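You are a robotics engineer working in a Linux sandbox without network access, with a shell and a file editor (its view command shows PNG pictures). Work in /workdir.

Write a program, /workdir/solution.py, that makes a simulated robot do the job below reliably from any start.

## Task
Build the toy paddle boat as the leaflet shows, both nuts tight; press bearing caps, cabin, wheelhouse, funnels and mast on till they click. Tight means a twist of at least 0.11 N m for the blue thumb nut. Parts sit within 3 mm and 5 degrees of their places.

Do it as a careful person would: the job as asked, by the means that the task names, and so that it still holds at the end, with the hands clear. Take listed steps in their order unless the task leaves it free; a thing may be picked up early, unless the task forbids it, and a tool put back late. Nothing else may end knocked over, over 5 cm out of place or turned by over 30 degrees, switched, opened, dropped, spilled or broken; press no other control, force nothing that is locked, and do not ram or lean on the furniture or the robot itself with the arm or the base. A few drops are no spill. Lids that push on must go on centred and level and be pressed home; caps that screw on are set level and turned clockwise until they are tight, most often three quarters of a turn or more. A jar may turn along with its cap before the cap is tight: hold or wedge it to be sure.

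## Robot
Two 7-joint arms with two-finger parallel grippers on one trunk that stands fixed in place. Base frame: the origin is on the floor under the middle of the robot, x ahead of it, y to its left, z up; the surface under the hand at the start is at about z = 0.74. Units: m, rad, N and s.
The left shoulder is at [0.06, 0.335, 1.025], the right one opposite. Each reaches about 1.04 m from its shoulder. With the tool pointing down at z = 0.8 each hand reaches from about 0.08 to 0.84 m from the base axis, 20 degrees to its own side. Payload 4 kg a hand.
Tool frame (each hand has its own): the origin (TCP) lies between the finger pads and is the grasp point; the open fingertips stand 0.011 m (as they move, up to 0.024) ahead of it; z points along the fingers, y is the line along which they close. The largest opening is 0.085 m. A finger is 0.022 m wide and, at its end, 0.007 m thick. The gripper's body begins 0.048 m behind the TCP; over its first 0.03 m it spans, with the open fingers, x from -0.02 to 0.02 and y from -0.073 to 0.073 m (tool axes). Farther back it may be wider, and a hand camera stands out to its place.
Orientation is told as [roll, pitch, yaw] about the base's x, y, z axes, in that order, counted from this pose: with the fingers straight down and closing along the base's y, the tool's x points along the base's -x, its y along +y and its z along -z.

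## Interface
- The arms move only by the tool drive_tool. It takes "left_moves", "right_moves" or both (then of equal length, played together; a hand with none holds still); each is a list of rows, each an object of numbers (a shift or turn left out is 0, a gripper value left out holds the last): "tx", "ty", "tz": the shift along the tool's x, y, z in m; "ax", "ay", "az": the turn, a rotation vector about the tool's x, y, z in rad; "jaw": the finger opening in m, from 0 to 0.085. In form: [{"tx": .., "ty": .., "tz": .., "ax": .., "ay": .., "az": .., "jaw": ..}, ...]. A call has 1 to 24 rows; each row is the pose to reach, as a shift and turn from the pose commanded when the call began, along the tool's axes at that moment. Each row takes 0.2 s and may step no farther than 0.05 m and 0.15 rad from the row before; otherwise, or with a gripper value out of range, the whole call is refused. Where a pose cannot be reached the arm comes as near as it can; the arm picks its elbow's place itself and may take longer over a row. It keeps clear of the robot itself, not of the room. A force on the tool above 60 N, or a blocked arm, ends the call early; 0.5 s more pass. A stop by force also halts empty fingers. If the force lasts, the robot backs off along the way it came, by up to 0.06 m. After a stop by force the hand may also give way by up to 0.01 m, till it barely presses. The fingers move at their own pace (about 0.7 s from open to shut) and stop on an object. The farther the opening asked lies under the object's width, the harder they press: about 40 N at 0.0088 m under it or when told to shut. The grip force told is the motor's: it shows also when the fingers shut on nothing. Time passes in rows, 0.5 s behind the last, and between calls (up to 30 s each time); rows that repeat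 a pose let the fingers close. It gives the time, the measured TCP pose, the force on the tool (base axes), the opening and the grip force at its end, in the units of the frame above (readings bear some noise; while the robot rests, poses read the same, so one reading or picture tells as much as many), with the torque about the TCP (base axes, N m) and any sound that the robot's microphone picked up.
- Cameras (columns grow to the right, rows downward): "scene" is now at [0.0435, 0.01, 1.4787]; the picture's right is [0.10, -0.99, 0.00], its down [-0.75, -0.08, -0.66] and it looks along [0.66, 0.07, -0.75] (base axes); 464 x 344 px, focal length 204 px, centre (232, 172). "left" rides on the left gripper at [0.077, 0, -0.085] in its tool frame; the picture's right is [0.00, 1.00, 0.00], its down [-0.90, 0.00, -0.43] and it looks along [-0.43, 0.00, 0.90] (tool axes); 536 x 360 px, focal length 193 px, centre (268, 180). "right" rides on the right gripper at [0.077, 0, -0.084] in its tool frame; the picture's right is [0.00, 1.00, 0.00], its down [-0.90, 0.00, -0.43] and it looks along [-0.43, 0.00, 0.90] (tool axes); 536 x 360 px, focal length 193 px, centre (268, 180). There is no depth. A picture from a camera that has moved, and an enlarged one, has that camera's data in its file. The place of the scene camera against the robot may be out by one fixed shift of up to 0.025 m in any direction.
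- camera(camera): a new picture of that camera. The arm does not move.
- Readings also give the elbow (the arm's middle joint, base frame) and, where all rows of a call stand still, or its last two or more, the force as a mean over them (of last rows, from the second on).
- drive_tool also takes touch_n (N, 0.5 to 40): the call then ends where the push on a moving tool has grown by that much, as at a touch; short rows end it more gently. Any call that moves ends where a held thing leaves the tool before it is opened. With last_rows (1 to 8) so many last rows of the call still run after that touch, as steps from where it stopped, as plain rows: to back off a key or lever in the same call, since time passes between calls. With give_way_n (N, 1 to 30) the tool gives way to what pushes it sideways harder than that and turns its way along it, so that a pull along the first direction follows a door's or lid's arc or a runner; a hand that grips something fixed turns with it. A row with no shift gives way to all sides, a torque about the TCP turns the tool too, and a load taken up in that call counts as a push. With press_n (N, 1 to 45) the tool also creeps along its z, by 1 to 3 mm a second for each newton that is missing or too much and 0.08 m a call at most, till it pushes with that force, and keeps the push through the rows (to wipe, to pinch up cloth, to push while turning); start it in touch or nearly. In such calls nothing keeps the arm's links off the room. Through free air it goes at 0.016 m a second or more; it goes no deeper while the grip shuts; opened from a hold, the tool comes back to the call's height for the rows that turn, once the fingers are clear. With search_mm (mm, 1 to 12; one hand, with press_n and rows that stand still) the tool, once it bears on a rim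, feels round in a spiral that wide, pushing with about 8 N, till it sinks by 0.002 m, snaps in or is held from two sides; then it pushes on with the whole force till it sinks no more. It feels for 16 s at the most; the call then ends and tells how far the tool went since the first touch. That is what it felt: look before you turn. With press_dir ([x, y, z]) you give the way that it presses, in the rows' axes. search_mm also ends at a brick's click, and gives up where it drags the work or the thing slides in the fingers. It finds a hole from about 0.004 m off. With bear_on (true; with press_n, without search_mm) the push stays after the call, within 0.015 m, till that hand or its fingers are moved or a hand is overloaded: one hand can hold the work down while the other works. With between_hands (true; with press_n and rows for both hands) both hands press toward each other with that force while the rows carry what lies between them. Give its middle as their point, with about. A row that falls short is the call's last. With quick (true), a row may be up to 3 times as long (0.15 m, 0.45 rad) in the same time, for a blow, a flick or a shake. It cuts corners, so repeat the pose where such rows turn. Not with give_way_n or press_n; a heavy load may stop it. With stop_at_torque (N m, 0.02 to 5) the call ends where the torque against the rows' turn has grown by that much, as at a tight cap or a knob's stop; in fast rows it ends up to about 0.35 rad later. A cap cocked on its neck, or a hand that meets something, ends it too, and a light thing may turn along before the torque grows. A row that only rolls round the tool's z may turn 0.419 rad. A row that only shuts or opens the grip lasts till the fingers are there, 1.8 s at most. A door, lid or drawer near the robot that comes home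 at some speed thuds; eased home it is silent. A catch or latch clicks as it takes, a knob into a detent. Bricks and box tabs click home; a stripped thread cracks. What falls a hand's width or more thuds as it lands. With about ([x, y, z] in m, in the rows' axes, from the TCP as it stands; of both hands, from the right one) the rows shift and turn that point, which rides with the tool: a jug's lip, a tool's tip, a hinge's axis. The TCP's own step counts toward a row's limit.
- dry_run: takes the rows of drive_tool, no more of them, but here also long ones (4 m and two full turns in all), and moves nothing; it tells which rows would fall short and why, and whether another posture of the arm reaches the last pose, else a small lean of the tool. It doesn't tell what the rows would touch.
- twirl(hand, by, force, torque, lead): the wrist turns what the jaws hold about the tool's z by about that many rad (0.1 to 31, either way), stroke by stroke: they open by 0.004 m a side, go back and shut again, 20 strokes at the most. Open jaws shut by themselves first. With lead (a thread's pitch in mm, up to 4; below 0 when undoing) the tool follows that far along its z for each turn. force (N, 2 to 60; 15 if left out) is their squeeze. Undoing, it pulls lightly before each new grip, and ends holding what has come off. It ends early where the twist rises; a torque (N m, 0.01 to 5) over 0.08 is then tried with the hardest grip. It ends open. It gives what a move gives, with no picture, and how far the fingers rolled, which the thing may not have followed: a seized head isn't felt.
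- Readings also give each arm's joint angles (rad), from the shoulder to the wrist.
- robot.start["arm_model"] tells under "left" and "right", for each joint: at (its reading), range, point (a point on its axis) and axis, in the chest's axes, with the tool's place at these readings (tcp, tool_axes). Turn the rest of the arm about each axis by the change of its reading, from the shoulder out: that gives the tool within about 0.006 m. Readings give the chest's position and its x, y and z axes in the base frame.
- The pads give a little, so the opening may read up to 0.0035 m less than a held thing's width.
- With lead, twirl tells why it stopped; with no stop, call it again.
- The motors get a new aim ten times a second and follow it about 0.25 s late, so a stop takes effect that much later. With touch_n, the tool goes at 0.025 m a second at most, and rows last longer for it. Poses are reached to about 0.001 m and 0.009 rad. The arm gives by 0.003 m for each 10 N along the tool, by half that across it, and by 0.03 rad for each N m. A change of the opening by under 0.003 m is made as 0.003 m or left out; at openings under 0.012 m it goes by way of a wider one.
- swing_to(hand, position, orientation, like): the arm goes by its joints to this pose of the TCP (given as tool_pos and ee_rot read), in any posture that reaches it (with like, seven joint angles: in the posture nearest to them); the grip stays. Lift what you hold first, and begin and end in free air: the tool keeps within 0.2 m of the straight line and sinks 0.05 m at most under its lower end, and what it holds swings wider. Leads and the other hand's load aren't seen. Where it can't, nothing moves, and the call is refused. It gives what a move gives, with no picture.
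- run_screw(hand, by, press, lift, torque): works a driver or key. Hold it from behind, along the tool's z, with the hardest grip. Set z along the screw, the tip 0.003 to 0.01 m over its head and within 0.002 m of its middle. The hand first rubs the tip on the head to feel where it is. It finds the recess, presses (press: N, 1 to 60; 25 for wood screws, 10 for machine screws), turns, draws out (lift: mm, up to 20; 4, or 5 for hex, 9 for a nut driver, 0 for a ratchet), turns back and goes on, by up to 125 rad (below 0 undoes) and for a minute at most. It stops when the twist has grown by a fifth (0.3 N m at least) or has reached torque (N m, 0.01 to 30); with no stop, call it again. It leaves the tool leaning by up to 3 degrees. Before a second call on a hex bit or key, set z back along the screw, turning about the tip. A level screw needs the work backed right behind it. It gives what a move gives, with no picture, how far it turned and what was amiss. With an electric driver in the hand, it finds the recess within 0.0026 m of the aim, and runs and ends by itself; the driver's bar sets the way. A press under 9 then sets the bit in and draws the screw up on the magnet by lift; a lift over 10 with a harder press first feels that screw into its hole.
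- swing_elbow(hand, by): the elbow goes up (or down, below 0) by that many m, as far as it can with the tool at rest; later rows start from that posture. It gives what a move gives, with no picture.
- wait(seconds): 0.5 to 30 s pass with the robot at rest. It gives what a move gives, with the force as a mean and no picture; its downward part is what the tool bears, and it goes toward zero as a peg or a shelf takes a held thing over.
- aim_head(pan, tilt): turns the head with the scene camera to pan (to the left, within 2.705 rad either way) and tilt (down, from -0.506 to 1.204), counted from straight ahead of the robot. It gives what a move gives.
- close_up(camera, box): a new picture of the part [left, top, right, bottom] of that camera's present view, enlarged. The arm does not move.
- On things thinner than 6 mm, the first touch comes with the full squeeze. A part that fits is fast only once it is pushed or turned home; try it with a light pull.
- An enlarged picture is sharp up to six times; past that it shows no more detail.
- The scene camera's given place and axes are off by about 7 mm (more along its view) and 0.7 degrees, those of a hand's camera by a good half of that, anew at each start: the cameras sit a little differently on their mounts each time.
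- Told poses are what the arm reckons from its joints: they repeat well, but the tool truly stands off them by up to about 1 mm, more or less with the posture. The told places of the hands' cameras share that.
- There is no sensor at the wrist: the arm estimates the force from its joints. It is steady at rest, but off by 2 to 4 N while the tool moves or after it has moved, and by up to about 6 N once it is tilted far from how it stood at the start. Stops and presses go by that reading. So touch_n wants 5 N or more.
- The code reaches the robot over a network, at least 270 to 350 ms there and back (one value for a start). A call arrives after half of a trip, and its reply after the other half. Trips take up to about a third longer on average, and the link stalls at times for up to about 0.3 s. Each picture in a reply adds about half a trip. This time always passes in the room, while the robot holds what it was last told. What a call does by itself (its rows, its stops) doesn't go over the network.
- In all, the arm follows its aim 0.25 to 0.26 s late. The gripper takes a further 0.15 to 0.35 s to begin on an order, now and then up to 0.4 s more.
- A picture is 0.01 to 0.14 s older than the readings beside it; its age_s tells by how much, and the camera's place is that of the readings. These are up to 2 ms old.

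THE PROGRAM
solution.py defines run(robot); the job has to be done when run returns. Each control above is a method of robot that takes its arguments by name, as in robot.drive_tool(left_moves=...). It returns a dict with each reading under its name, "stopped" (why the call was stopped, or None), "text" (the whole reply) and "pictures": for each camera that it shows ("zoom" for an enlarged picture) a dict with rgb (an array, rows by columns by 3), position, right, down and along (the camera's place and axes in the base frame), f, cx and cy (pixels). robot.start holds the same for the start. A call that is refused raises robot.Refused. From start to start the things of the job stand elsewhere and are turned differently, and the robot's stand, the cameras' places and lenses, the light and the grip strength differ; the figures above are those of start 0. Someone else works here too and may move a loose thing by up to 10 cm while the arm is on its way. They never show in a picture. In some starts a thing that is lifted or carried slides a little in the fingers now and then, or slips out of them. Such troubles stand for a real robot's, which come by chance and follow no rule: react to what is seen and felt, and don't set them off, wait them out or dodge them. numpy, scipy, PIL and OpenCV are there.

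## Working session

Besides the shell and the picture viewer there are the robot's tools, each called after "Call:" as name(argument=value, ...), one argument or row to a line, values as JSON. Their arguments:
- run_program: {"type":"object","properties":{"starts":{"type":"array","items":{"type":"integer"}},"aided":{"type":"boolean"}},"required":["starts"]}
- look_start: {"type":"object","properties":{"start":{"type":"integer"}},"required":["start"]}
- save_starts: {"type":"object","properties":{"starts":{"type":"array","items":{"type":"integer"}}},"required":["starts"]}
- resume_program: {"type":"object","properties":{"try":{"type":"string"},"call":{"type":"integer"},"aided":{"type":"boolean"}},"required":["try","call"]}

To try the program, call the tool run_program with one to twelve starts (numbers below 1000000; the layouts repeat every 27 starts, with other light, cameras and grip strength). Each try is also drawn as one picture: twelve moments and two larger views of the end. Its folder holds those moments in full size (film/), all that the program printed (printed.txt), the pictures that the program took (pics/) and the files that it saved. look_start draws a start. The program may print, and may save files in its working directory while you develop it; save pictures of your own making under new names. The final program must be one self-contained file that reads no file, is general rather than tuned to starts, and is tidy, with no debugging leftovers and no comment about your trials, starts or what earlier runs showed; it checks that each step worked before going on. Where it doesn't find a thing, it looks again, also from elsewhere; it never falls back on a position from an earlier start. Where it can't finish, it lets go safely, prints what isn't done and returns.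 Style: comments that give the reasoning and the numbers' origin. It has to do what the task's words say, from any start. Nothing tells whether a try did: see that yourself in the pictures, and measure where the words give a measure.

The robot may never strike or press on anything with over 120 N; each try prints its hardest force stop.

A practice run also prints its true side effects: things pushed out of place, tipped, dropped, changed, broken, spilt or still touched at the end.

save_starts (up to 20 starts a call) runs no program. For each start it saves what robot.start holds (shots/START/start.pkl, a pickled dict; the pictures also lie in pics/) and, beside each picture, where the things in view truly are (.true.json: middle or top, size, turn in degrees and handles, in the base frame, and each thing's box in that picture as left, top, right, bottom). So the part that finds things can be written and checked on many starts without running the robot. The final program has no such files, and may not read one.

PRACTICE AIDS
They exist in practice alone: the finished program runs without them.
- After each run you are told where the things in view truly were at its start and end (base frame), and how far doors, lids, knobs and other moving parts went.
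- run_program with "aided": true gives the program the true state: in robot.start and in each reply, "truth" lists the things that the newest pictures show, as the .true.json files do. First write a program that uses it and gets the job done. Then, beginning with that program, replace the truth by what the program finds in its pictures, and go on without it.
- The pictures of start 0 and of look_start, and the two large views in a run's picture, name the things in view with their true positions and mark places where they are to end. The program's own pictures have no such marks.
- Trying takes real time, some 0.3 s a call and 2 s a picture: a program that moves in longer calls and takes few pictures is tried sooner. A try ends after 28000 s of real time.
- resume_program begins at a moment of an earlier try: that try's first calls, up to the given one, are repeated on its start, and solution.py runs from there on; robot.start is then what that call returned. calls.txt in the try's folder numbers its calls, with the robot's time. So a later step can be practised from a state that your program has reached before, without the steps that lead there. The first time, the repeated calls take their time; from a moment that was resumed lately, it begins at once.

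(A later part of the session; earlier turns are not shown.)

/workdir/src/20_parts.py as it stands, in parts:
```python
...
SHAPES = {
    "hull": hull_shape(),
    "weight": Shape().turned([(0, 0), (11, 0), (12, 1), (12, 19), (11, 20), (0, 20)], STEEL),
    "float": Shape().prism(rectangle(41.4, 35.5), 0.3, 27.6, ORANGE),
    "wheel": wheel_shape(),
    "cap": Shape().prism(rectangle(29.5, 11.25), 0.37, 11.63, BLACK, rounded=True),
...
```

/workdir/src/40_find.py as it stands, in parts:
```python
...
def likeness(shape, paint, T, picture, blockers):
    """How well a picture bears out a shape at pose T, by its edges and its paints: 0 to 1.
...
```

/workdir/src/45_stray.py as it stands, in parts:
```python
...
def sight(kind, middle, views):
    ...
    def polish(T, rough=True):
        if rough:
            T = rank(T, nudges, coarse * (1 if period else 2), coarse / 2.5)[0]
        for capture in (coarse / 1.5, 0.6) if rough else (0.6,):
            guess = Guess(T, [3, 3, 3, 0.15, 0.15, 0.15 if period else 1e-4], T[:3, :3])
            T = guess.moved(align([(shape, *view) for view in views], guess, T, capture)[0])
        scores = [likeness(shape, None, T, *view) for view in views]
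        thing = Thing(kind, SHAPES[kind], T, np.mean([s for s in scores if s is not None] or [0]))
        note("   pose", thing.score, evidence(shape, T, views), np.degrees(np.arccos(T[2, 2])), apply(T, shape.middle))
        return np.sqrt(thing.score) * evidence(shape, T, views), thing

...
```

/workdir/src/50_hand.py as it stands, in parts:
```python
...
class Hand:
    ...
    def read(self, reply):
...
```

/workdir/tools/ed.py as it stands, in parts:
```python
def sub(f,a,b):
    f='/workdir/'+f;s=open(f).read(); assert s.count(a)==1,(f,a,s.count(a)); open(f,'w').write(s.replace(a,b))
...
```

```bash
cd /workdir; sed -n 311,620p src/70_build.py
```

```text
        load.T = inv(hand.T) @ seen.T

    def let_go(self, hand, room=5):
        hand.set_jaw(hand.width + room)
        hand.load = None
        hand.rise(45)

    def set_down(self, hand, T, room=5):
        """Put the held part down on the table, which it meets with the tool at about T."""
        self.travel(hand, shifted(T, (0, 0, 12)))
        hand.creep(shifted(T, (0, 0, -4)), 5)
        self.let_go(hand, room)

    def shift_boat(self):
        """Slide the boat nearer if an upright hand can hardly reach one of its studs."""
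        boat = self.find("hull")[0]
        note("spare", stud_reach(self.hands, boat.T))
        if stud_reach(self.hands, boat.T).min() > 35:
            return
        berth = plan_berth(self.hands, boat, self.table)
        note("berth", berth[:3, 3], yaw_of(berth), stud_reach(self.hands, berth))
        if stud_reach(self.hands, berth).min() < stud_reach(self.hands, boat.T).min() + 10:
            return
        plan = plan_move(self.hands, boat, berth, self.table, None if self.table.left["deck"] else DECKED_HULL_GRIPS)
        if not plan:
            return
        hand = plan.hand
        self.use(hand)
        self.travel(hand, self.over_boat(hand, boat.T @ plan.take), jaw=60)
        self.locate_boat(hand)
        self.grasp(plan)
        hand.move(berth @ inv(boat.T) @ hand.aim, step=8)
        boat.T = berth
        self.let_go(hand)
        self.locate_boat(hand)

    # ------------------------------------------------------------ fitting a part

    def aim(self, hand, step):
        """From a close look, the tool pose that puts the held part in its place."""
        place = self.place_of(step)
        seat = apply(self.boat.T @ place, grid((24, 24), (24, 24)))
        picture = hand.look(np.vstack([self.near_load(hand), seat]))
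        self.measure_load(hand, picture, lifted=True)
        base = self.locate_fitted(hand, picture, step.on, place @ inv(step.place), (0.7, 0.7, 0.15, 0.001, 0.001, 0.005))
        return base.T @ step.place @ inv(hand.load.T)

    def lower(self, hand, step, seated):
        """Ease the part over its peg or into its pocket; True once it has gone down all the way."""
        hand.sound = ""
        hand.move(shifted(seated, (0, 0, step.travel + 14)))
        hand.move(shifted(seated, (0, 0, step.travel + 3)))
        note("off", hand.at - seated[:3, 3], turn_of(hand.T @ inv(seated)) * 1000)
        touched = hand.creep(shifted(seated, (0, 0, -7)), 5)
        note("depth", step.kind, touched, hand.at - seated[:3, 3])
        # Heights are good to 2 mm; a part that lands on a peg or a rim stays 4 mm higher or more.
        limit = seated[2, 3] + REST[step.fit] + min(2.7, (step.travel - REST[step.fit]) / 2)
        # A firmer push slides it off a chamfer. Only on a rim is it worth feeling round, for that
        # drags the light boat along.
        for options in ({}, {"search_mm": 3}):
            if touched and hand.at[2] > limit:
                hand.press(10, **options)
                note("search", step.kind, options, hand.at - seated[:3, 3])
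        return touched and hand.at[2] <= limit

    def press_home(self, hand, step, seated):
        """Press harder and harder; True once the part clicks, False if it skids off instead."""
        start = hand.at
        for force in (14, 22, 30, 38, 45):
            if hand.clicked or norm((hand.at - start)[:2]) > 2.5 or hand.at[2] < seated[2, 3] - 4:
                break
            hand.press(force)
            note("press", step.kind, force, hand.at - seated[:3, 3], hand.clicked)
        hand.press(4)
        return hand.clicked

    def confirm(self, hand, kind, place):
        """See that a part that was let go lies in its place; looks twice before it says no."""
        for _ in range(2):
            T = self.boat.T @ place
            seen = self.locate_fitted(hand, hand.look(apply(T, SHAPES[kind].cloud * 1.3)), kind, place,
                                      (1.5, 1.5, 1.0, 0.02, 0.02, 0.02))
            # One view is good to some 3 mm; off its peg or pocket a part is 5 mm high or more.
            if seen.support > 0.5 and np.abs(seen.at - T[:3, 3]).max() < 4.5:
                return
            hand.move(self.over_boat(hand, hand.T))
            self.locate_boat(hand)
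        raise Trouble(f"the {kind} doesn't lie in its place")

    def fit(self, step):
        """Bring a part, put it in its place, and press it home if it is one that clicks."""
        if len(self.fitted) == 1:
            self.shift_boat()
        place = self.place_of(step)
        hand = self.take(step.kind, lambda: self.boat.T @ place)
        holder = None

        def view(height, back=0):
            T = shifted(self.boat.T @ place @ inv(hand.load.T), (0, 0, height))
            return shifted(T, -back * unit(T[:3, 0] * (1, 1, 0)))

        back = 90 if step.kind == "deck" else 0     # the deck hides the hull unless it is held back
        self.travel(hand, self.over_boat(hand, view(0, back)))
        self.locate_boat(hand)
        hand.move(self.over_boat(hand, view(0, back)))
        if step.kind == "cap":      # the stern's arms overhang, so a push on them would tip the hull
            holder = self.other(hand)
            self.hold_boat(holder, [(68, 0, FLOOR)], [view(0), hand.T])
        for _ in range(3):
            hand.move(view(step.travel + 22, back))
            seated = self.aim(hand, step)
            if self.lower(hand, step, seated) and (step.fit != "click" or self.press_home(hand, step, seated)):
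                break
            hand.move(self.over_boat(hand, shifted(hand.T, (0, 0, seated[2, 3] - hand.at[2]))))
            hand.move(self.over_boat(hand, view(0, back)))
            self.locate_boat(hand)
        else:
            raise Trouble(f"the {step.kind} doesn't go into its place")
        self.boat.T = shifted(self.boat.T, (hand.at - seated[:3, 3]) * (1, 1, 0))     # it went along with the part
        self.let_go(hand)
        if holder:
            self.unhold(holder)
        if step.fit != "click":     # a click has told already
            self.thread_left = REST[step.fit]
            self.confirm(hand, step.kind, shifted(place, (0, 0, self.thread_left)))
        self.fitted.append((step.kind, self.place_of(step)))
        self.table.left[step.kind] -= 1
        self.boat.shape = self.table.shapes["hull"] = Shape().add(self.boat.shape).add(SHAPES[step.kind], self.place_of(step))

    def tighten(self, step):
        """Run a nut down with the hand on its side of the boat while the other one holds the boat."""
        self.shift_boat()
        place, grip = self.place_of(step), GRIPS["nut"][0]
        side = (self.boat.T @ place)[1, 3] - apply(self.boat.T, (np.mean(STUDS), 0, 0))[1]
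        hand = self.hands[int(side < 0)]

        def stance(at):
            # The strokes run clockwise from here, so the camera stays on the side away from the other hand.
            T = grip_pose(grip, hand.outward(flat(*at)) + 1.05 + 1.3 * hand.sign)
            return shifted(T, at)

        self.use(hand)
        self.travel(hand, self.over_boat(hand, stance((self.boat.T @ place)[:3, 3])), jaw=40)
        self.locate_boat(hand)
        T = stance((self.boat.T @ place)[:3, 3])
        spots = [(-92, -28), (-92, 28)] if place[0, 3] > 0 else [(70, -24), (70, 24), (91, 0)]
        self.hold_boat(self.other(hand), [(x, y, RIM + DECK_TOP) for x, y in spots],
                       [T @ pose((0, 0, -up), (0, 0, roll)) for roll in np.linspace(0, 2.7, 7) for up in (0, 30)])
        for _ in range(8):
            hand.move(shifted(T, (0, 0, 20)), jaw=grip.width + 10)
            picture = hand.look(apply(self.boat.T @ place, grid((22, 22), (22, 22), (20, 20))))
            nut = self.locate_fitted(hand, picture, "nut", shifted(place, (0, 0, max(self.thread_left, 0))),
                                     (1.5, 1.5, 0.3, 0.004, 0.004, 0))
            T = stance(nut.at)
            if hand.creep(T, 7, step=4):
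                raise Trouble("the fingers met something on their way down to the nut")
            reply = self.robot.twirl(hand=hand.side, by=15, force=15, torque=TIGHT, lead=PITCH)
            hand.read(reply)
            self.thread_left -= PITCH * reply["fingers rolled"] / (2 * np.pi)
            note("twirl", self.thread_left, reply["fingers rolled"], hand.at - T[:3, 3], yaw_of(T), yaw_of(hand.T))
            hand.move(shifted(hand.T, (0, 0, 20)))
            # Tight only if a fresh grip can't turn it on, and only at the end of the thread.
            if "rose" in str(reply["stopped"]) and reply["fingers rolled"] < 0.3:
                if self.thread_left > 1.5:
                    raise Trouble("the nut jams before it is down")
                self.unhold(self.other(hand))
                return
        raise Trouble("the nut does not get tight")

    # ------------------------------------------------------------ fallen and boxed-in parts

    def look_round(self, kind, place):
        """The part of this kind that lies any way round near a place, or None."""
        def stations(hand, tilt):
            # The tool keeps its attitude, so that the camera's errors are the same in all four views.
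            heading = flat(place[0], place[1], TABLE_Z + 280, hand.outward(flat(*place)))
            T = tool_pose((0, 0, 0), yaw_of(heading), tilt)
            eyes = apply(heading, [(-120, 0, 0), (0, 105, 0), (70, 0, 0), (0, -105, 0)])
            poses = [shifted(T, eye - (T @ hand.mount)[:3, 3]) for eye in eyes]
            return hand, [P for P in poses if hand.spare_reach(P) > 10 and hand.manages(P)
                          and clearance(P, 85, self.table.leaflet.points, 20) > 15]

        nearer = sorted(self.hands, key=lambda hand: norm(hand.shoulder - place))
        hand, poses = max((stations(*each) for each in product(nearer, (0.3, 0.15, 0.45, 0.6))), key=lambda s: len(s[1]))
        if len(poses) < 2:
            return None
        self.use(hand)
        reach = 30 + norm(SHAPES[kind].cloud - SHAPES[kind].middle).max()
        heats = []
        for T in poses:
            self.travel(hand, T, jaw=85)
            picture = hand.look(place + grid((reach, reach), (reach, reach)))
            hiders = self.hiders(hand, picture) + [self.table.leaflet.body]
            heats.append((picture, oddness(picture, kind, self.table.things, hiders)))
        middle = odd_middle(heats, place)
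        thing = sight(kind, middle, [(p, self.table.blockers(p, middle, self.table.things)) for p, _ in heats])
        note("sight", kind, place, middle, thing.score, thing.T[2, :3], apply(thing.T, thing.shape.middle), thing.points[:, 2].min())
        for picture, _ in heats: trace(picture, thing.shape, thing.T, None)  # dev
        # A half-hidden part scores down to 0.15; what scores as much by chance hangs in the air.
        points = thing.points
        rests = points[:, 2].min() < TABLE_Z + 1 or cKDTree(self.table.points()).query(points)[0].min() < 4
        return thing if rests and thing.score > 0.6 * Table.SURE else None

    def relocate(self, plan, T):
        """Carry out one of plan_rescues' plans; gives the part as it is seen at its new place."""
        hand, thing = plan.hand, plan.thing
        note("rescue", thing.kind, hand.side, plan.cost, plan.grip, plan.opening, "take", (thing.T @ plan.take)[2, :3], yaw_of(thing.T @ plan.take), "put", (T @ plan.take)[2, :3], yaw_of(T @ plan.take), T[:3, 3], T[2, :3])
        self.use(hand)
        self.travel(hand, shifted(thing.T @ plan.take, (0, 0, 55)), jaw=max(plan.opening, 60))
        picture = hand.look(np.vstack([thing.points - 7, thing.points + 7]))
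        blockers = self.table.blockers(picture, thing.at, [t for t in self.table.things if t is not thing])
        start = hunt(thing.shape, [thing.T], grid((6, 0.7), (6, 0.7)), picture, blockers, 0.7)
        seen = refine(thing.shape, Guess(thing.T, (3, 3, 0.3, 1e-4, 1e-4, 0.02)), picture, blockers, start)
        note("stray", seen.support, seen.at - thing.at)
        trace(picture, thing.shape, seen.T, blockers)
        if seen.support < 0.4:
            raise Trouble(f"the {thing.kind} is not where it lay")
        thing.T = seen.T
        self.lift_off(plan)
        self.set_down(hand, T @ inv(hand.load.T), room=20)
        thing = self.look_round(thing.kind, apply(T, thing.shape.middle))
        if not thing:
            raise Trouble(f"the {plan.thing.kind} is not where it was put")
        self.table.things.append(standing(thing) or thing)
        return self.table.things[-1]

    def bring_out(self, thing):
        """Stand a part up at a free place, by quarter turns; if it is boxed in, move a neighbour first."""
        for _ in range(6):
            loose = sorted((t for t in self.table.things if t.kind != "hull" and norm(t.at - thing.at) < 120),
                           key=lambda t: (t is not thing, norm(t.at - thing.at)))
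            plan, T = next((found for t in loose for found in plan_rescues(self.hands, t, self.table)), (None, None))
            if not plan:
                break
            moved = self.relocate(plan, T)
            if plan.thing is thing:
                thing = moved
                if standing(thing):
                    return
        raise Trouble(f"no hand can get the {thing.kind} out and upright")

    # ------------------------------------------------------------ the whole job

    def free_hands(self):
        """Take the hands off the boat, put back what they hold and park them."""
        for hand in self.hands:
            hand.set_jaw(None)      # for fresh readings
            if hand.squeeze < 8 or hand.width < 3:
                hand.load = None
            if not hand.load and hand.at[2] < 950:
                if hand.width > 2:
                    hand.set_jaw(hand.width + 4)
                hand.rise(70)
        for hand in self.hands:
            if hand.load:
                hand.rise(25)
                self.use(hand)
                self.set_down(hand, hand.home)
        for hand in self.hands:
            self.park(hand)

    def recover(self, kind):
        """After trouble with a part of this kind: look everything over again and stand up what has fallen."""
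        table = self.table
        before = list(table.things)
        self.free_hands()
        table.things = table.of_kind("hull")
        views = self.survey()
        if self.missing(["hull"]):      # something may lie on it
            table.things += [t for t in before if t.kind == "hull"]
        # A cap or a nut that has turned over looks much the same from afar.
        doubtful = [t for t in table.of_kind(kind) if t.kind != "hull" and all(norm(t.at - b.at) > 6 for b in before)]
        for thing in doubtful:
            table.things.remove(thing)
            seen = self.look_round(kind, thing.at + thing.shape.middle[2] * UP)
            table.things.append(seen and standing(seen) or seen or thing)
        for lost in self.missing(PINCHES):
            heats = [(picture, oddness(picture, lost, table.things, hiders)) for picture, hiders in views]
            note("odd", lost, [p[:2] for p in odd_places(heats)[:9]])
            for place in odd_places(heats)[:6]:
                seen = self.look_round(lost, place) if self.missing([lost]) else None
                if seen:
                    table.things.append(standing(seen) or seen)
        while fallen := [t for t in table.things if t.kind != "hull" and not standing(t)]:
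            self.bring_out(fallen[0])

    def persist(self, action, step):
        """Do a step, putting things right and trying again after each mishap."""
        for hand in self.hands:
            hand.tried = []
        for attempt in range(6):
            try:
                if attempt:
                    self.recover(step.kind)
                return action(step)
            except (Trouble, self.robot.Refused) as trouble:
                note("TROUBLE", trouble)
                print(f"Trouble with the {step.kind}: {trouble}.")
        raise Trouble(f"the {step.kind} could not be fitted")
```

```bash
cd /workdir; cat dev/tsight.py; cat /tmp/capv.py; cat tools/ed.py; cat tools/final.py; cat tools/mk.sh tools/res.sh; cat dev/full.py; cat dev/inject.py
```

```text
# replay the sightings of logged runs: tsight.py NAME run[:first:last] ...
exec(open('/workdir/dev/off.py').read())
import os,re
def note(*a):
    if os.environ.get('V'): print(*[round(float(x),2) if isinstance(x,(float,np.floating)) else x for x in a])
def table_of(st):
    t=Table(st['leaflet']);whole=Shape()
    for k,T in st['fitted']: whole.add(SHAPES[k],T)
    t.shapes['hull']=whole;t.left=st['left'];t.things=[Thing(k,t.shapes[k],T,s) for k,T,s in st['things']];return t
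def sightings(run):
    L=open(f'/workdir/runs/{run}/log.txt').read().split('\n');S=pickle.load(open(f'/workdir/runs/{run}/shots.pkl','rb'))
    idx=[];ck=None;out=[];wide={}
    for l in L:
        if m:=re.search(r'checkpoint .* call (\d+)',l): ck=m[1]
        if m:=re.search(r'picture (\d+) zoom ([\d.]+)',l):
            idx.append(int(m[1]))
            if m[2]=='1.0': wide[S[idx[-1]]['hand']]=idx[-1]
        elif l.startswith('* sight'):
            m=re.match(r'\* sight (.*?) \[(.*?)\] \[(.*?)\] ([\d.]+) \[(.*?)\] \[(.*?)\]',l)
            f=lambda s:np.array(s.split(),float)
            out.append(dict(kind=m[1],place=f(m[2]),score=float(m[4]),up=f(m[5]),at=f(m[6]),shots=[S[i] for i in idx[-4:]],idx=idx[-4:],ck=ck));idx=[]
        elif l.startswith('*') and not l.startswith('*    pose'): idx=[]
    return out
def views_of(run,s):
    st=pickle.load(open(f'/workdir/runs/{run}/ck_{s["ck"]}.pkl','rb'));table=table_of(st)
    table.things=[t for t in table.things if t.kind!=s['kind'] or norm(t.at-s['place'])>60]
    tint={h['side']:h['table_tint'] for h in st['hands']}
    return table,[Picture(x,x['camera'],x['tool'],x['width'],tint[x['hand']]) for x in s['shots']]
if __name__=='__main__':
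  ims=[];only=os.environ.get('K','').split(',')
  for arg in sys.argv[2:]:
    run,*sel=arg.split(':')
    for n,s in enumerate(sightings(run)):
        if sel and str(n) not in sel[0].split(','): continue
        if only!=[''] and s['kind'] not in only: continue
        table,ps=views_of(run,s);kind=s['kind'];t0=time.time()
        if os.environ.get('LIST'):
            print(run,n,kind,s['place'].round(),s['score'],s['up'],s['at'].round(),s['idx']);items=[];sc=s['score']
        else:
            heats=[(p,oddness(p,kind,table.things,[p.hand,table.leaflet.body])) for p in ps]
            mid=odd_middle(heats,s['place']);t=sight(kind,mid,[(p,table.blockers(p,mid,table.things)) for p in ps])
            views=[(p,table.blockers(p,t.at,table.things)) for p in ps]
            print(run,n,kind,'was %.2f'%s['score'],s['up'],s['at'].round(),'now %.2f'%t.score,t.T[2,:3],apply(t.T,t.shape.middle).round(),'ev %.0f'%evidence(t.shape,t.T,views),'low %.1f'%(t.points[:,2].min()-740),'%.0fs'%(time.time()-t0),flush=True);items=[(t.shape,t.T)];sc=t.score
        k=float(os.environ.get('SC',.6))
        im=cv2.resize(draw(ps[min(1,len(ps)-1)],items,1)[:,60:476],None,fx=k,fy=k,interpolation=cv2.INTER_AREA);cv2.putText(im,f'{run[-2:]}:{n} {kind} {sc:.2f}',(4,14),0,.5,(255,255,0));ims.append(im)
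  show(ims,int(4.8/k),sys.argv[1])
import sys;sys.argv=['x']
exec(open('/workdir/dev/tsight.py').read().split("if __name__")[0])
import os
if not os.path.exists('/tmp/capposes.pkl'):
    out=[]
    for run in ('025_start95','025_start88','025_start96','025_start85'):
        for n,s in enumerate(sightings(run)):
            if s['kind']!='cap' or abs(s['up'][0])>.5: continue
            table,ps=views_of(run,s)
            views=[(p,table.blockers(p,s['at'],table.things)) for p in ps]
            t=sight('cap',s['at'],views);out.append((run,n,s,t.T))
    pickle.dump(out,open('/tmp/capposes.pkl','wb'))
def ev2(shape,T,views,r=1.1,base=.4,k=3,tol=1.6):
    total=0
    for picture,blockers in views:
        _,pixels,normals=picture.edges(shape,T,blockers)
        strength,offsets=picture.profiles(pixels,normals,4)
        faint=(strength*(np.abs(offsets)<tol)).max(1)
        crowd=cKDTree(pixels).query_ball_point(pixels,r*picture.scale(T[:3,3]),return_length=True)
        total+=((faint/(faint+k)-base)/crowd).sum()
    return total
sh=MARKED_CAP
for run,n,s,T in pickle.load(open('/tmp/capposes.pkl','rb')):
    table,ps=views_of(run,s);views=[(p,table.blockers(p,s['at'],table.things)) for p in ps];rows=[]
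    for k in range(4):
        P=T@pose(sh.middle,(k*np.pi/2,0,0))@pose(-sh.middle)
        g=Guess(P,[3,3,3,.15,.15,.15]);P=g.moved(align([(sh,*v) for v in views],g,P,.6)[0])
        rows.append((round(P[2,2]),round(P[2,1]),round(P[0,2],1),evidence(sh,P,views),ev2(sh,P,views),ev2(sh,P,views,base=.3),ev2(sh,P,views,base=.3,k=2),np.mean([likeness(sh,None,P,*v) or 0 for v in views])))
    print(run[-2:],n,' | '.join('z%2d x%4.1f: %3.0f %3.0f %3.0f %3.0f %.2f'%((r[0],)+r[2:]) for r in sorted(rows)))
def sub(f,a,b):
    f='/workdir/'+f;s=open(f).read(); assert s.count(a)==1,(f,a,s.count(a)); open(f,'w').write(s.replace(a,b))
def between(f,a,b,new):
    "replace from the start of a up to the start of b"
    f='/workdir/'+f;s=open(f).read();assert s.count(a)==1,(a,s.count(a));i=s.index(a);j=s.index(b,i+1) if b else len(s);open(f,'w').write(s[:i]+new+s[j:])
G,P,V,F,H,L,B=['src/'+n for n in ('10_geometry.py','20_parts.py','30_vision.py','40_find.py','50_hand.py','60_plan.py','70_build.py')]
import glob,re
out=[]
for f in sorted(glob.glob('/workdir/src/[0-9]*.py')):
    for l in open(f):
        if re.match(r'\s*(note|trace)\(',l) or l.rstrip().endswith('# dev'): continue
        out.append(l)
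s=''.join(out);open('/workdir/solution.py','w').write(s);compile(s,'solution.py','exec')
print(len(out),'lines; long:',[i+1 for i,l in enumerate(out) if len(l.rstrip())>120]);print([l for l in out if re.search(r'\b(note|trace|truth)\b',l)])
#!/bin/bash
# mk.sh [experiment.py]: development build of solution.py
cd /workdir; cat src/[0-9]*.py "$@" dev/harness.py > solution.py; python3 -m py_compile solution.py
#!/bin/bash
# res.sh RUN CALL exp.py : development build that resumes from a checkpoint
cd /workdir; cat src/[0-9]*.py $3 dev/harness.py > solution.py
echo "STATE='$(base64 -w0 runs/$1/ck_$2.pkl)';BASE=$2" >> solution.py; python3 -m py_compile solution.py
def go(b,first=0,last=99):
    for k,step in list(enumerate(STEPS))[first:last]:
        note('=== step',k,step.kind)
        b.persist(b.fit,step)
        if step.fit=='screw':
            save(b,'nut set %d'%k);b.persist(b.tighten,step)
        save(b,'step %d'%k)
    b.free_hands()
def run(robot):
    if STATE:
        b=restore(robot);go(b,len(b.fitted)-1)
    else:
        b=Builder(robot);b.get_ready();save(b,'survey');go(b)
# development test: the hand lets go of some parts on purpose while carrying them
ARMED=[];DROPS=4
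_move=Hand.move
def _dropping_move(self,T,jaw=None,**k):
    if self.load and ARMED and norm((T[:3,3]-self.at)[:2])>25:
        share=ARMED[0]
        if share>1: ARMED[0]=share-1
        else:
            ARMED.pop();poses=self.line(T,40)[:20]+[T]*3;cut=int(share*(len(poses)-3))
            if cut: self.drive(poses[:cut])
            self.drive(poses[cut:cut+4],min(85,self.width+22));note('DEV DROP',self.load.kind,self.at)
            raise Trouble('let go on purpose')
    return _move(self,T,jaw,**k)
Hand.move=_dropping_move
_recover=Builder.recover
def _saving_recover(b,kind):
    b.extra['recover']=kind;save(b,'recover '+kind);b.extra['recover']=None
    _recover(b,kind);note('recovered',kind)
Builder.recover=_saving_recover
def run(robot):
    if STATE:
        b=restore(robot)
        if b.extra['recover']:
            kind=b.extra['recover'];b.extra['recover']=None;b.extra['drops'].pop(b.extra['k'],None)
            try: _recover(b,kind);note('recovered',kind)
            except Trouble as e:
                note('TROUBLE',e)
                if ONLY: return
            if ONLY: b.persist(b.fit,STEPS[b.extra['k']]);b.free_hands();return
    else:
        b=Builder(robot);b.get_ready()
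        rng=np.random.default_rng(int(abs(b.boat.at[0]*700+b.boat.at[1]*100)))
        b.extra=dict(k=0,recover=None,drops={int(k):rng.uniform(0,1.4) for k in rng.choice(len(STEPS),DROPS,replace=False)})
        note('drops',b.extra['drops']);save(b,'survey')
    for k,step in list(enumerate(STEPS))[b.extra['k']:]:
        note('=== step',k,step.kind);b.extra['k']=k
        ARMED[:]=[b.extra['drops'].pop(k)] if k in b.extra['drops'] else []
        try:
            b.persist(b.fit,step)
            if step.fit=='screw': b.persist(b.tighten,step)
        except Trouble as e:
            note('GIVEN UP',step.kind);print('GIVEN UP',step.kind)
            if step.kind in('deck','cabin','wheelhouse'): break
            b.free_hands();b.table.left[step.kind]-=1;b.table.things=[t for t in b.table.things if standing(t)]
        b.extra['k']=k+1;save(b,'step %d'%k)
    b.free_hands()
ONLY=True
```

```bash
cd /workdir; cat dev/harness.py; cat dev/tres.py; ls runs; ls runs/025* | head -30
```

```text
# ======== development harness (not in the final program) ========
import pickle, time, traceback
np.set_printoptions(precision=2, suppress=True, linewidth=220)
SHOTS = []
def log(*a):
    with open('log.txt', 'a') as f: print(*a, file=f)
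class Spy:
    def __init__(s, robot):
        s._r = robot; s.start = robot.start; s.Refused = robot.Refused; s.n = 0; s.truth = robot.start.get('truth'); s.calls=[]
    def __getattr__(s, name):
        def call(**kw):
            r = getattr(s._r, name)(**kw); s.n += 1
            if r.get('truth'): s.truth = r['truth']
            s.calls.append((name,kw,{k:v for k,v in r.items() if k!='pictures'}))
            if name not in ('camera', 'close_up'):
                side = kw.get('hand') or ('right' if 'right_moves' in kw else 'left')
                extra = [l for l in r['text'].split('\n') if not l.startswith(('left_', 'right_', 'chest', 'head', 'time_s', 'left joints', 'right joints'))]
                opts = {k: v for k, v in kw.items() if not k.endswith('_moves') and k not in('hand','press_dir')}
                rows = kw.get(side + '_moves')
                if rows: opts['n'] = len(rows); opts['d'] = [round(rows[-1].get(k, 0) * 1000, 1) for k in ('tx', 'ty', 'tz', 'az')]; opts['jaw'] = rows[-1].get('jaw')
                log('  #%d' % (s.n+BASE), side[0], name[:5], *['%s=%s'%kv for kv in opts.items() if kv[1] is not None], '->', np.array(r[side + '_tool_pos']) * 1000, 'F', r[side + '_contact_force'], 'Tz', r[side + '_torque'][2], 'w', round(r[side + '_width'] * 1000, 1), r[side + '_grasp_force'], (r['stopped'] or '')[:60], [e[:300] for e in extra if not e.startswith('stopped in')] or '')
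            return r
        return call
_look = Hand.look
def look(self, *a, **k):
    p = _look(self, *a, **k)
    SHOTS.append(dict(rgb=p.rgb.astype('u1'), f=p.f, cx=p.centre[0] + .5, cy=p.centre[1] + .5, camera=p.camera, tool=p.tool, width=p.width, hand=self.side, tag='#%d' % (self.robot.n+BASE), truth=self.robot.truth))
    log('  #%d picture %d zoom %.1f' % (self.robot.n+BASE, len(SHOTS) - 1, p.f / 193.4)); p.index = len(SHOTS) - 1
    return p
Hand.look = look
_run = run
def run(robot):
    spy = Spy(robot)
    try: _run(spy)
    except BaseException:
        log(traceback.format_exc()); print(traceback.format_exc()[-400:])
    finally:
        pickle.dump(SHOTS, open('shots.pkl', 'wb')); pickle.dump(spy.calls, open('calls.pkl', 'wb'))
def note(*a): log('*',*[round(float(x),3) if isinstance(x,(float,np.floating)) else x for x in a])
def trace(p,shape,T,blockers):
    SHOTS[p.index].setdefault('marks',[]).append(p.edges(shape,T,blockers)[1].astype('f4'))
def save(b,name):
    "checkpoint for resume_program"
    st=dict(hands=[{k:v for k,v in vars(h).items() if k not in('robot','load')} for h in b.hands],fitted=b.fitted,left=b.table.left,leaflet=b.table.leaflet.T,
        things=[(t.kind,t.T,t.score) for t in b.table.things],loads=[h.load and (h.load.kind,h.load.T) for h in b.hands],extra=getattr(b,'extra',None),
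        more={k:v for k,v in vars(b).items() if k not in('robot','hands','table','fitted','extra')})
    n=b.robot.n+BASE;pickle.dump(st,open('ck_%d.pkl'%n,'wb'));log('== checkpoint',name,'call',n)
def restore(robot):
    import base64
    st=pickle.loads(base64.b64decode(STATE));b=Builder.__new__(Builder);b.robot=robot;b.hands=[]
    for d,l in zip(st['hands'],st['loads']):
        h=Hand.__new__(Hand);vars(h).update(d);h.robot=robot;h.aim=d.get('aim',d['T']);h.tried=[];h.upper_arm=d.get('upper_arm',420.9);h.forearm=d.get('forearm',314.4);h.load=l and Thing(l[0],SHAPES[l[0]],l[1]);b.hands.append(h)
    b.fitted=st['fitted'];b.table=Table(st['leaflet']);b.table.left=st['left'];b.extra=st['extra'];vars(b).update(st['more'])
    whole=Shape()
    for k,T in b.fitted: whole.add(SHAPES[k],T)
    b.table.shapes['hull']=whole
    b.table.things=[Thing(k,b.table.shapes[k],T,s) for k,T,s in st['things']]
    return b
STATE=None;BASE=0
exec(open('/workdir/dev/off.py').read())
def note(*a):pass
class R: pass
r=R();r.start=pickle.load(open('/workdir/shots/0/start.pkl','rb'))
hands=[Hand(r,'left'),Hand(r,'right')];rng=np.random.default_rng(int(sys.argv[1]))
for kind in sys.argv[2:] or PINCHES:
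  for rep in range(3):
    o,oth=truths(SURVEYS[rng.integers(len(SURVEYS))]);tb=Table(flat(930,50,740,0))
    order=[s.kind for s in STEPS];keep=order[order.index(kind)+1:]+['hull']
    tb.things=[Thing(k,SHAPES[k],T) for k,T in o if k in keep];sh=SHAPES[kind]
    tree=cKDTree(tb.points()[:,:2])
    while True:
        R0=flat(yaw=rng.uniform(0,7))@[pose(turn=(np.pi/2,0,0)),pose(turn=(0,np.pi/2,0)),pose(turn=(np.pi,0,0))][rep]
        if kind=='wheel': R0=flat(yaw=rng.uniform(0,7))@pose(turn=(1.0,0,0))@pose(turn=(0,rng.uniform(0,7),0))
        if kind=='deck': R0=flat(yaw=rng.uniform(0,7))@pose(turn=(.1,.1,0))
        T=shifted(R0,(rng.uniform(560,820),rng.uniform(-300,400),740-apply(R0,sh.cloud)[:,2].min()))
        if tree.query(apply(T,sh.cloud)[:,:2])[0].min()>1: break
    t=Thing(kind,sh,T);out='%-13s %d (%d,%d) gap %d:'%(kind,rep,*t.at[:2],tree.query(t.points[:,:2])[0].min());t0=time.time()
    for k in range(5):
        if standing(t): out+=' UP';break
        tb.things.append(t);p,T=next(plan_rescues(hands,t,tb),(None,None));tb.things.remove(t)
        if not p: out+=' NONE';break
        A,Bb=t.T@p.take,T@p.take
        out+=' [%s%.0f ax%d %.2f/%.1f>%.2f/%.1f (%d,%d)]'%(p.hand.side[0],p.cost,p.grip.axis,np.arcsin(A[2,0]),wrap(yaw_of(A)-p.hand.outward(A)),np.arcsin(Bb[2,0]),wrap(yaw_of(Bb)-p.hand.outward(Bb)),*T[:2,3]);t=Thing(kind,sh,T)
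    print(out,'%.0fs'%(time.time()-t0),flush=True)
002_start0
003_start0
003_start1
003_start2
003_start3
004_start0
005_start0
006_start0
007_start3
007_start3_cal.pkl
008_start3
009_start3
010_start3
011_start0
012_start1
012_start11
012_start13
012_start16
012_start17
012_start2
012_start4
012_start5
012_start7
012_start9
013_start2
014_start2
015_start2
016_start2
017_start2
018_start2
019_start0
019_start16
019_start2
019_start4
019_start5
019_start7
020_start2
021_start16
021_start2
021_start4
021_start7
022_start27
022_start28
022_start30
022_start32
022_start33
022_start35
022_start36
022_start37
022_start38
022_start39
022_start40
022_start44
023_start54
023_start55
023_start57
023_start59
023_start60
023_start62
024_start81
025_start100
025_start81
025_start84
025_start85
025_start87
025_start88
025_start89
025_start91
025_start93
025_start95
025_start96
025_start99
runs/025_start100:
ck_43.pkl
ck_72.pkl
ck_83.pkl
log.txt
pics
printed.txt
solution.py

runs/025_start81:
calls.pkl
calls.txt
ck_1001.pkl
ck_1121.pkl
ck_1165.pkl
ck_1242.pkl
ck_1248.pkl
ck_1318.pkl
ck_1352.pkl
ck_1394.pkl
ck_143.pkl
ck_1447.pkl
ck_1468.pkl
ck_1479.pkl
ck_1566.pkl
ck_1576.pkl
ck_1624.pkl
ck_1672.pkl
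ck_1720.pkl
ck_1768.pkl
```

```bash
cd /workdir; export OMP_NUM_THREADS=1; cp -r src /tmp/src_v6; python3 - <<'E'
exec(open('tools/ed.py').read())
sub('src/45_stray.py',"scores = [likeness(shape, None, T, *view) for view in views]","scores = [likeness(SHAPES[kind], None, T, *view) for view in views]")
E
(K=cap python3 dev/tsight.py c1 025_start95 025_start85 > /tmp/c1.txt 2>&1 &  K=cap python3 dev/tsight.py c2 025_start88 025_start96 > /tmp/c2.txt 2>&1; wait); cat /tmp/c1.txt /tmp/c2.txt; python3 /tmp/capv.py
```

```text
025_start95 0 cap was 0.43 [-0.01  1.   -0.02] [688. 314. 746.] now 0.51 [-0.01  1.   -0.02] [688. 314. 746.] ev 96 low 0.0 30s
025_start95 1 cap was 0.38 [0.02 1.   0.04] [579. 260. 746.] now 0.50 [0.02 1.   0.04] [579. 260. 746.] ev 119 low 0.0 26s
025_start95 2 cap was 0.47 [-0.02 -0.01  1.  ] [579. 259. 746.] now 0.53 [-0.01  1.    0.03] [579. 259. 746.] ev 145 low 0.0 25s
025_start95 3 cap was 0.48 [0.01 0.02 1.  ] [579. 259. 746.] now 0.53 [-0.01  1.    0.02] [579. 259. 746.] ev 156 low 0.0 28s
025_start95 4 cap was 0.47 [-0.01  0.01  1.  ] [579. 259. 746.] now 0.57 [-0.01  0.01  1.  ] [579. 259. 746.] ev 134 low 0.0 30s
025_start95 5 cap was 0.42 [-0.    1.    0.01] [581. 258. 746.] now 0.48 [-0.    1.    0.01] [581. 258. 746.] ev 76 low 0.0 29s
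025_start85 0 cap was 0.32 [ 0.01  1.   -0.06] [781. 296. 746.] now 0.42 [ 0.01  1.   -0.04] [781. 296. 746.] ev 87 low 0.0 30s
025_start85 1 cap was 0.37 [ 0.04  1.   -0.04] [780. 296. 746.] now 0.43 [ 0.04  1.   -0.04] [780. 296. 746.] ev 60 low 0.0 29s
025_start85 2 cap was 0.43 [ 0.    1.   -0.04] [580. -81. 746.] now 0.53 [ 0.    1.   -0.04] [580. -81. 746.] ev 161 low 0.0 28s
025_start85 3 cap was 0.50 [-0.  0.  1.] [578. -80. 746.] now 0.62 [-0.  0.  1.] [578. -80. 746.] ev 150 low 0.0 29s
025_start88 1 cap was 0.46 [ 0.02  0.01 -1.  ] [611. 258. 746.] now 0.47 [-0.02 -0.01 -1.  ] [611. 258. 746.] ev 162 low 0.0 30s
025_start88 2 cap was 0.46 [ 0.   -0.01 -1.  ] [611. 258. 746.] now 0.45 [-0.01  0.02 -1.  ] [611. 258. 746.] ev 171 low 0.0 25s
025_start88 3 cap was 0.46 [-0.01 -0.   -1.  ] [611. 258. 746.] now 0.46 [ 0.01  0.01 -1.  ] [611. 258. 746.] ev 189 low 0.0 24s
025_start88 4 cap was 0.45 [-0.   -0.01 -1.  ] [611. 258. 746.] now 0.44 [-0.   -0.01 -1.  ] [611. 258. 746.] ev 116 low 0.0 26s
025_start88 5 cap was 0.46 [-1. -0. -0.] [599. 200. 755.] now 0.49 [-1. -0.  0.] [599. 200. 755.] ev 152 low 0.0 28s
025_start88 6 cap was 0.48 [-1. -0. -0.] [599. 200. 755.] now 0.57 [-1. -0. -0.] [599. 200. 755.] ev 164 low 0.0 29s
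025_start88 7 cap was 0.47 [-0.01 -0.01  1.  ] [781. 429. 746.] now 0.57 [-0.01 -0.01  1.  ] [781. 429. 746.] ev 142 low 0.0 28s
025_start96 5 cap was 0.51 [ 0.01  0.97 -0.26] [688. 295. 747.] now 0.46 [ 0.01  0.97 -0.26] [688. 295. 747.] ev 120 low 0.0 29s
025_start96 6 cap was 0.40 [-0.    1.   -0.01] [688. 295. 746.] now 0.51 [-0.  1. -0.] [688. 295. 746.] ev 157 low 0.0 28s
95 0 z-1 x 0.0: 139 102 141 158 0.35 | z 0 x-0.8: 112  88 122 138 0.30 | z 0 x 0.8: 209 123 159 173 0.39 | z 1 x-0.0: 147  94 125 136 0.45
95 1 z-1 x 0.1: 138  93 129 145 0.31 | z 0 x-1.0: 155  89 121 137 0.30 | z 0 x 1.0: 213 123 157 171 0.37 | z 1 x-0.1: 186 103 130 140 0.45
95 2 z-1 x 0.0: 185 103 139 156 0.32 | z 0 x 1.0: 202 104 137 149 0.39 | z 0 x-1.0: 162  85 116 131 0.30 | z 1 x-0.0: 232 109 136 146 0.47
95 3 z-1 x 0.0: 183 106 141 158 0.32 | z 0 x-1.0: 166  84 116 131 0.30 | z 0 x 1.0: 242 122 155 169 0.38 | z 1 x-0.0: 229 106 133 143 0.48
95 4 z-1 x 0.0: 173  88 124 139 0.33 | z 0 x-1.0: 161  88 120 134 0.30 | z 0 x 1.0: 220 109 142 155 0.38 | z 1 x-0.0: 222 107 133 143 0.47
95 5 z-1 x-0.0: 106  57  93 108 0.33 | z 0 x-1.0: 107  55  86 102 0.26 | z 0 x 1.0: 198  95 128 139 0.42 | z 1 x-0.0: 116  69  96 106 0.37
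88 1 z-1 x-0.0: 326 160 195 209 0.46 | z 0 x-1.0: 169  85 117 129 0.29 | z 0 x 1.0: 176  94 127 141 0.31 | z 1 x-0.0: 186  93 120 130 0.38
88 2 z-1 x-0.0: 307 154 190 204 0.46 | z 0 x 1.0: 159  94 127 141 0.30 | z 0 x-1.0: 169  93 124 137 0.29 | z 1 x 0.0: 193 102 129 139 0.37
88 3 z-1 x-0.0: 325 162 197 211 0.46 | z 0 x-1.0: 167  94 125 138 0.29 | z 0 x 1.0: 158  96 129 143 0.30 | z 1 x-0.0: 203 106 132 143 0.37
88 4 z-1 x 0.0: 291 148 183 198 0.45 | z 0 x-1.0: 140  72 104 116 0.28 | z 0 x 1.0: 127  77 110 123 0.29 | z 1 x-0.0: 167  83 110 121 0.38
88 7 z-1 x 0.0: 145 110 146 161 0.34 | z 0 x-1.0: 165  95 127 139 0.31 | z 0 x 1.0: 125  95 128 142 0.31 | z 1 x-0.0: 259 129 156 165 0.47
96 5 z-1 x 0.0: 177 122 161 178 0.37 | z 0 x-0.8: 123  83 117 132 0.29 | z 0 x 0.8: 294 160 195 207 0.42 | z 1 x-0.0: 190 128 159 169 0.45
96 6 z-1 x-0.0: 176 123 160 176 0.35 | z 0 x-0.8: 120  79 114 128 0.29 | z 0 x 0.8: 277 156 191 204 0.39 | z 1 x-0.0: 182 124 155 165 0.44
85 0 z-1 x-0.0: 150  94 130 149 0.25 | z 0 x-0.4: 111  64  95 110 0.22 | z 0 x 0.4: 233 124 157 171 0.31 | z 1 x 0.0: 161  93 120 131 0.32
85 1 z-1 x-0.0: 140  88 124 142 0.25 | z 0 x-0.4: 109  63  93 108 0.25 | z 0 x 0.4: 225 118 152 166 0.37 | z 1 x 0.0: 159  90 116 128 0.34
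85 2 z-1 x-0.0: 217 130 168 183 0.34 | z 0 x-0.8: 178 101 134 148 0.32 | z 0 x 0.9: 281 168 204 215 0.43 | z 1 x 0.0: 210 132 162 171 0.44
85 3 z-1 x 0.0: 213 135 170 186 0.35 | z 0 x-0.9: 213 114 145 158 0.35 | z 0 x 0.9: 198 130 163 177 0.34 | z 1 x 0.0: 258 133 160 167 0.51
```

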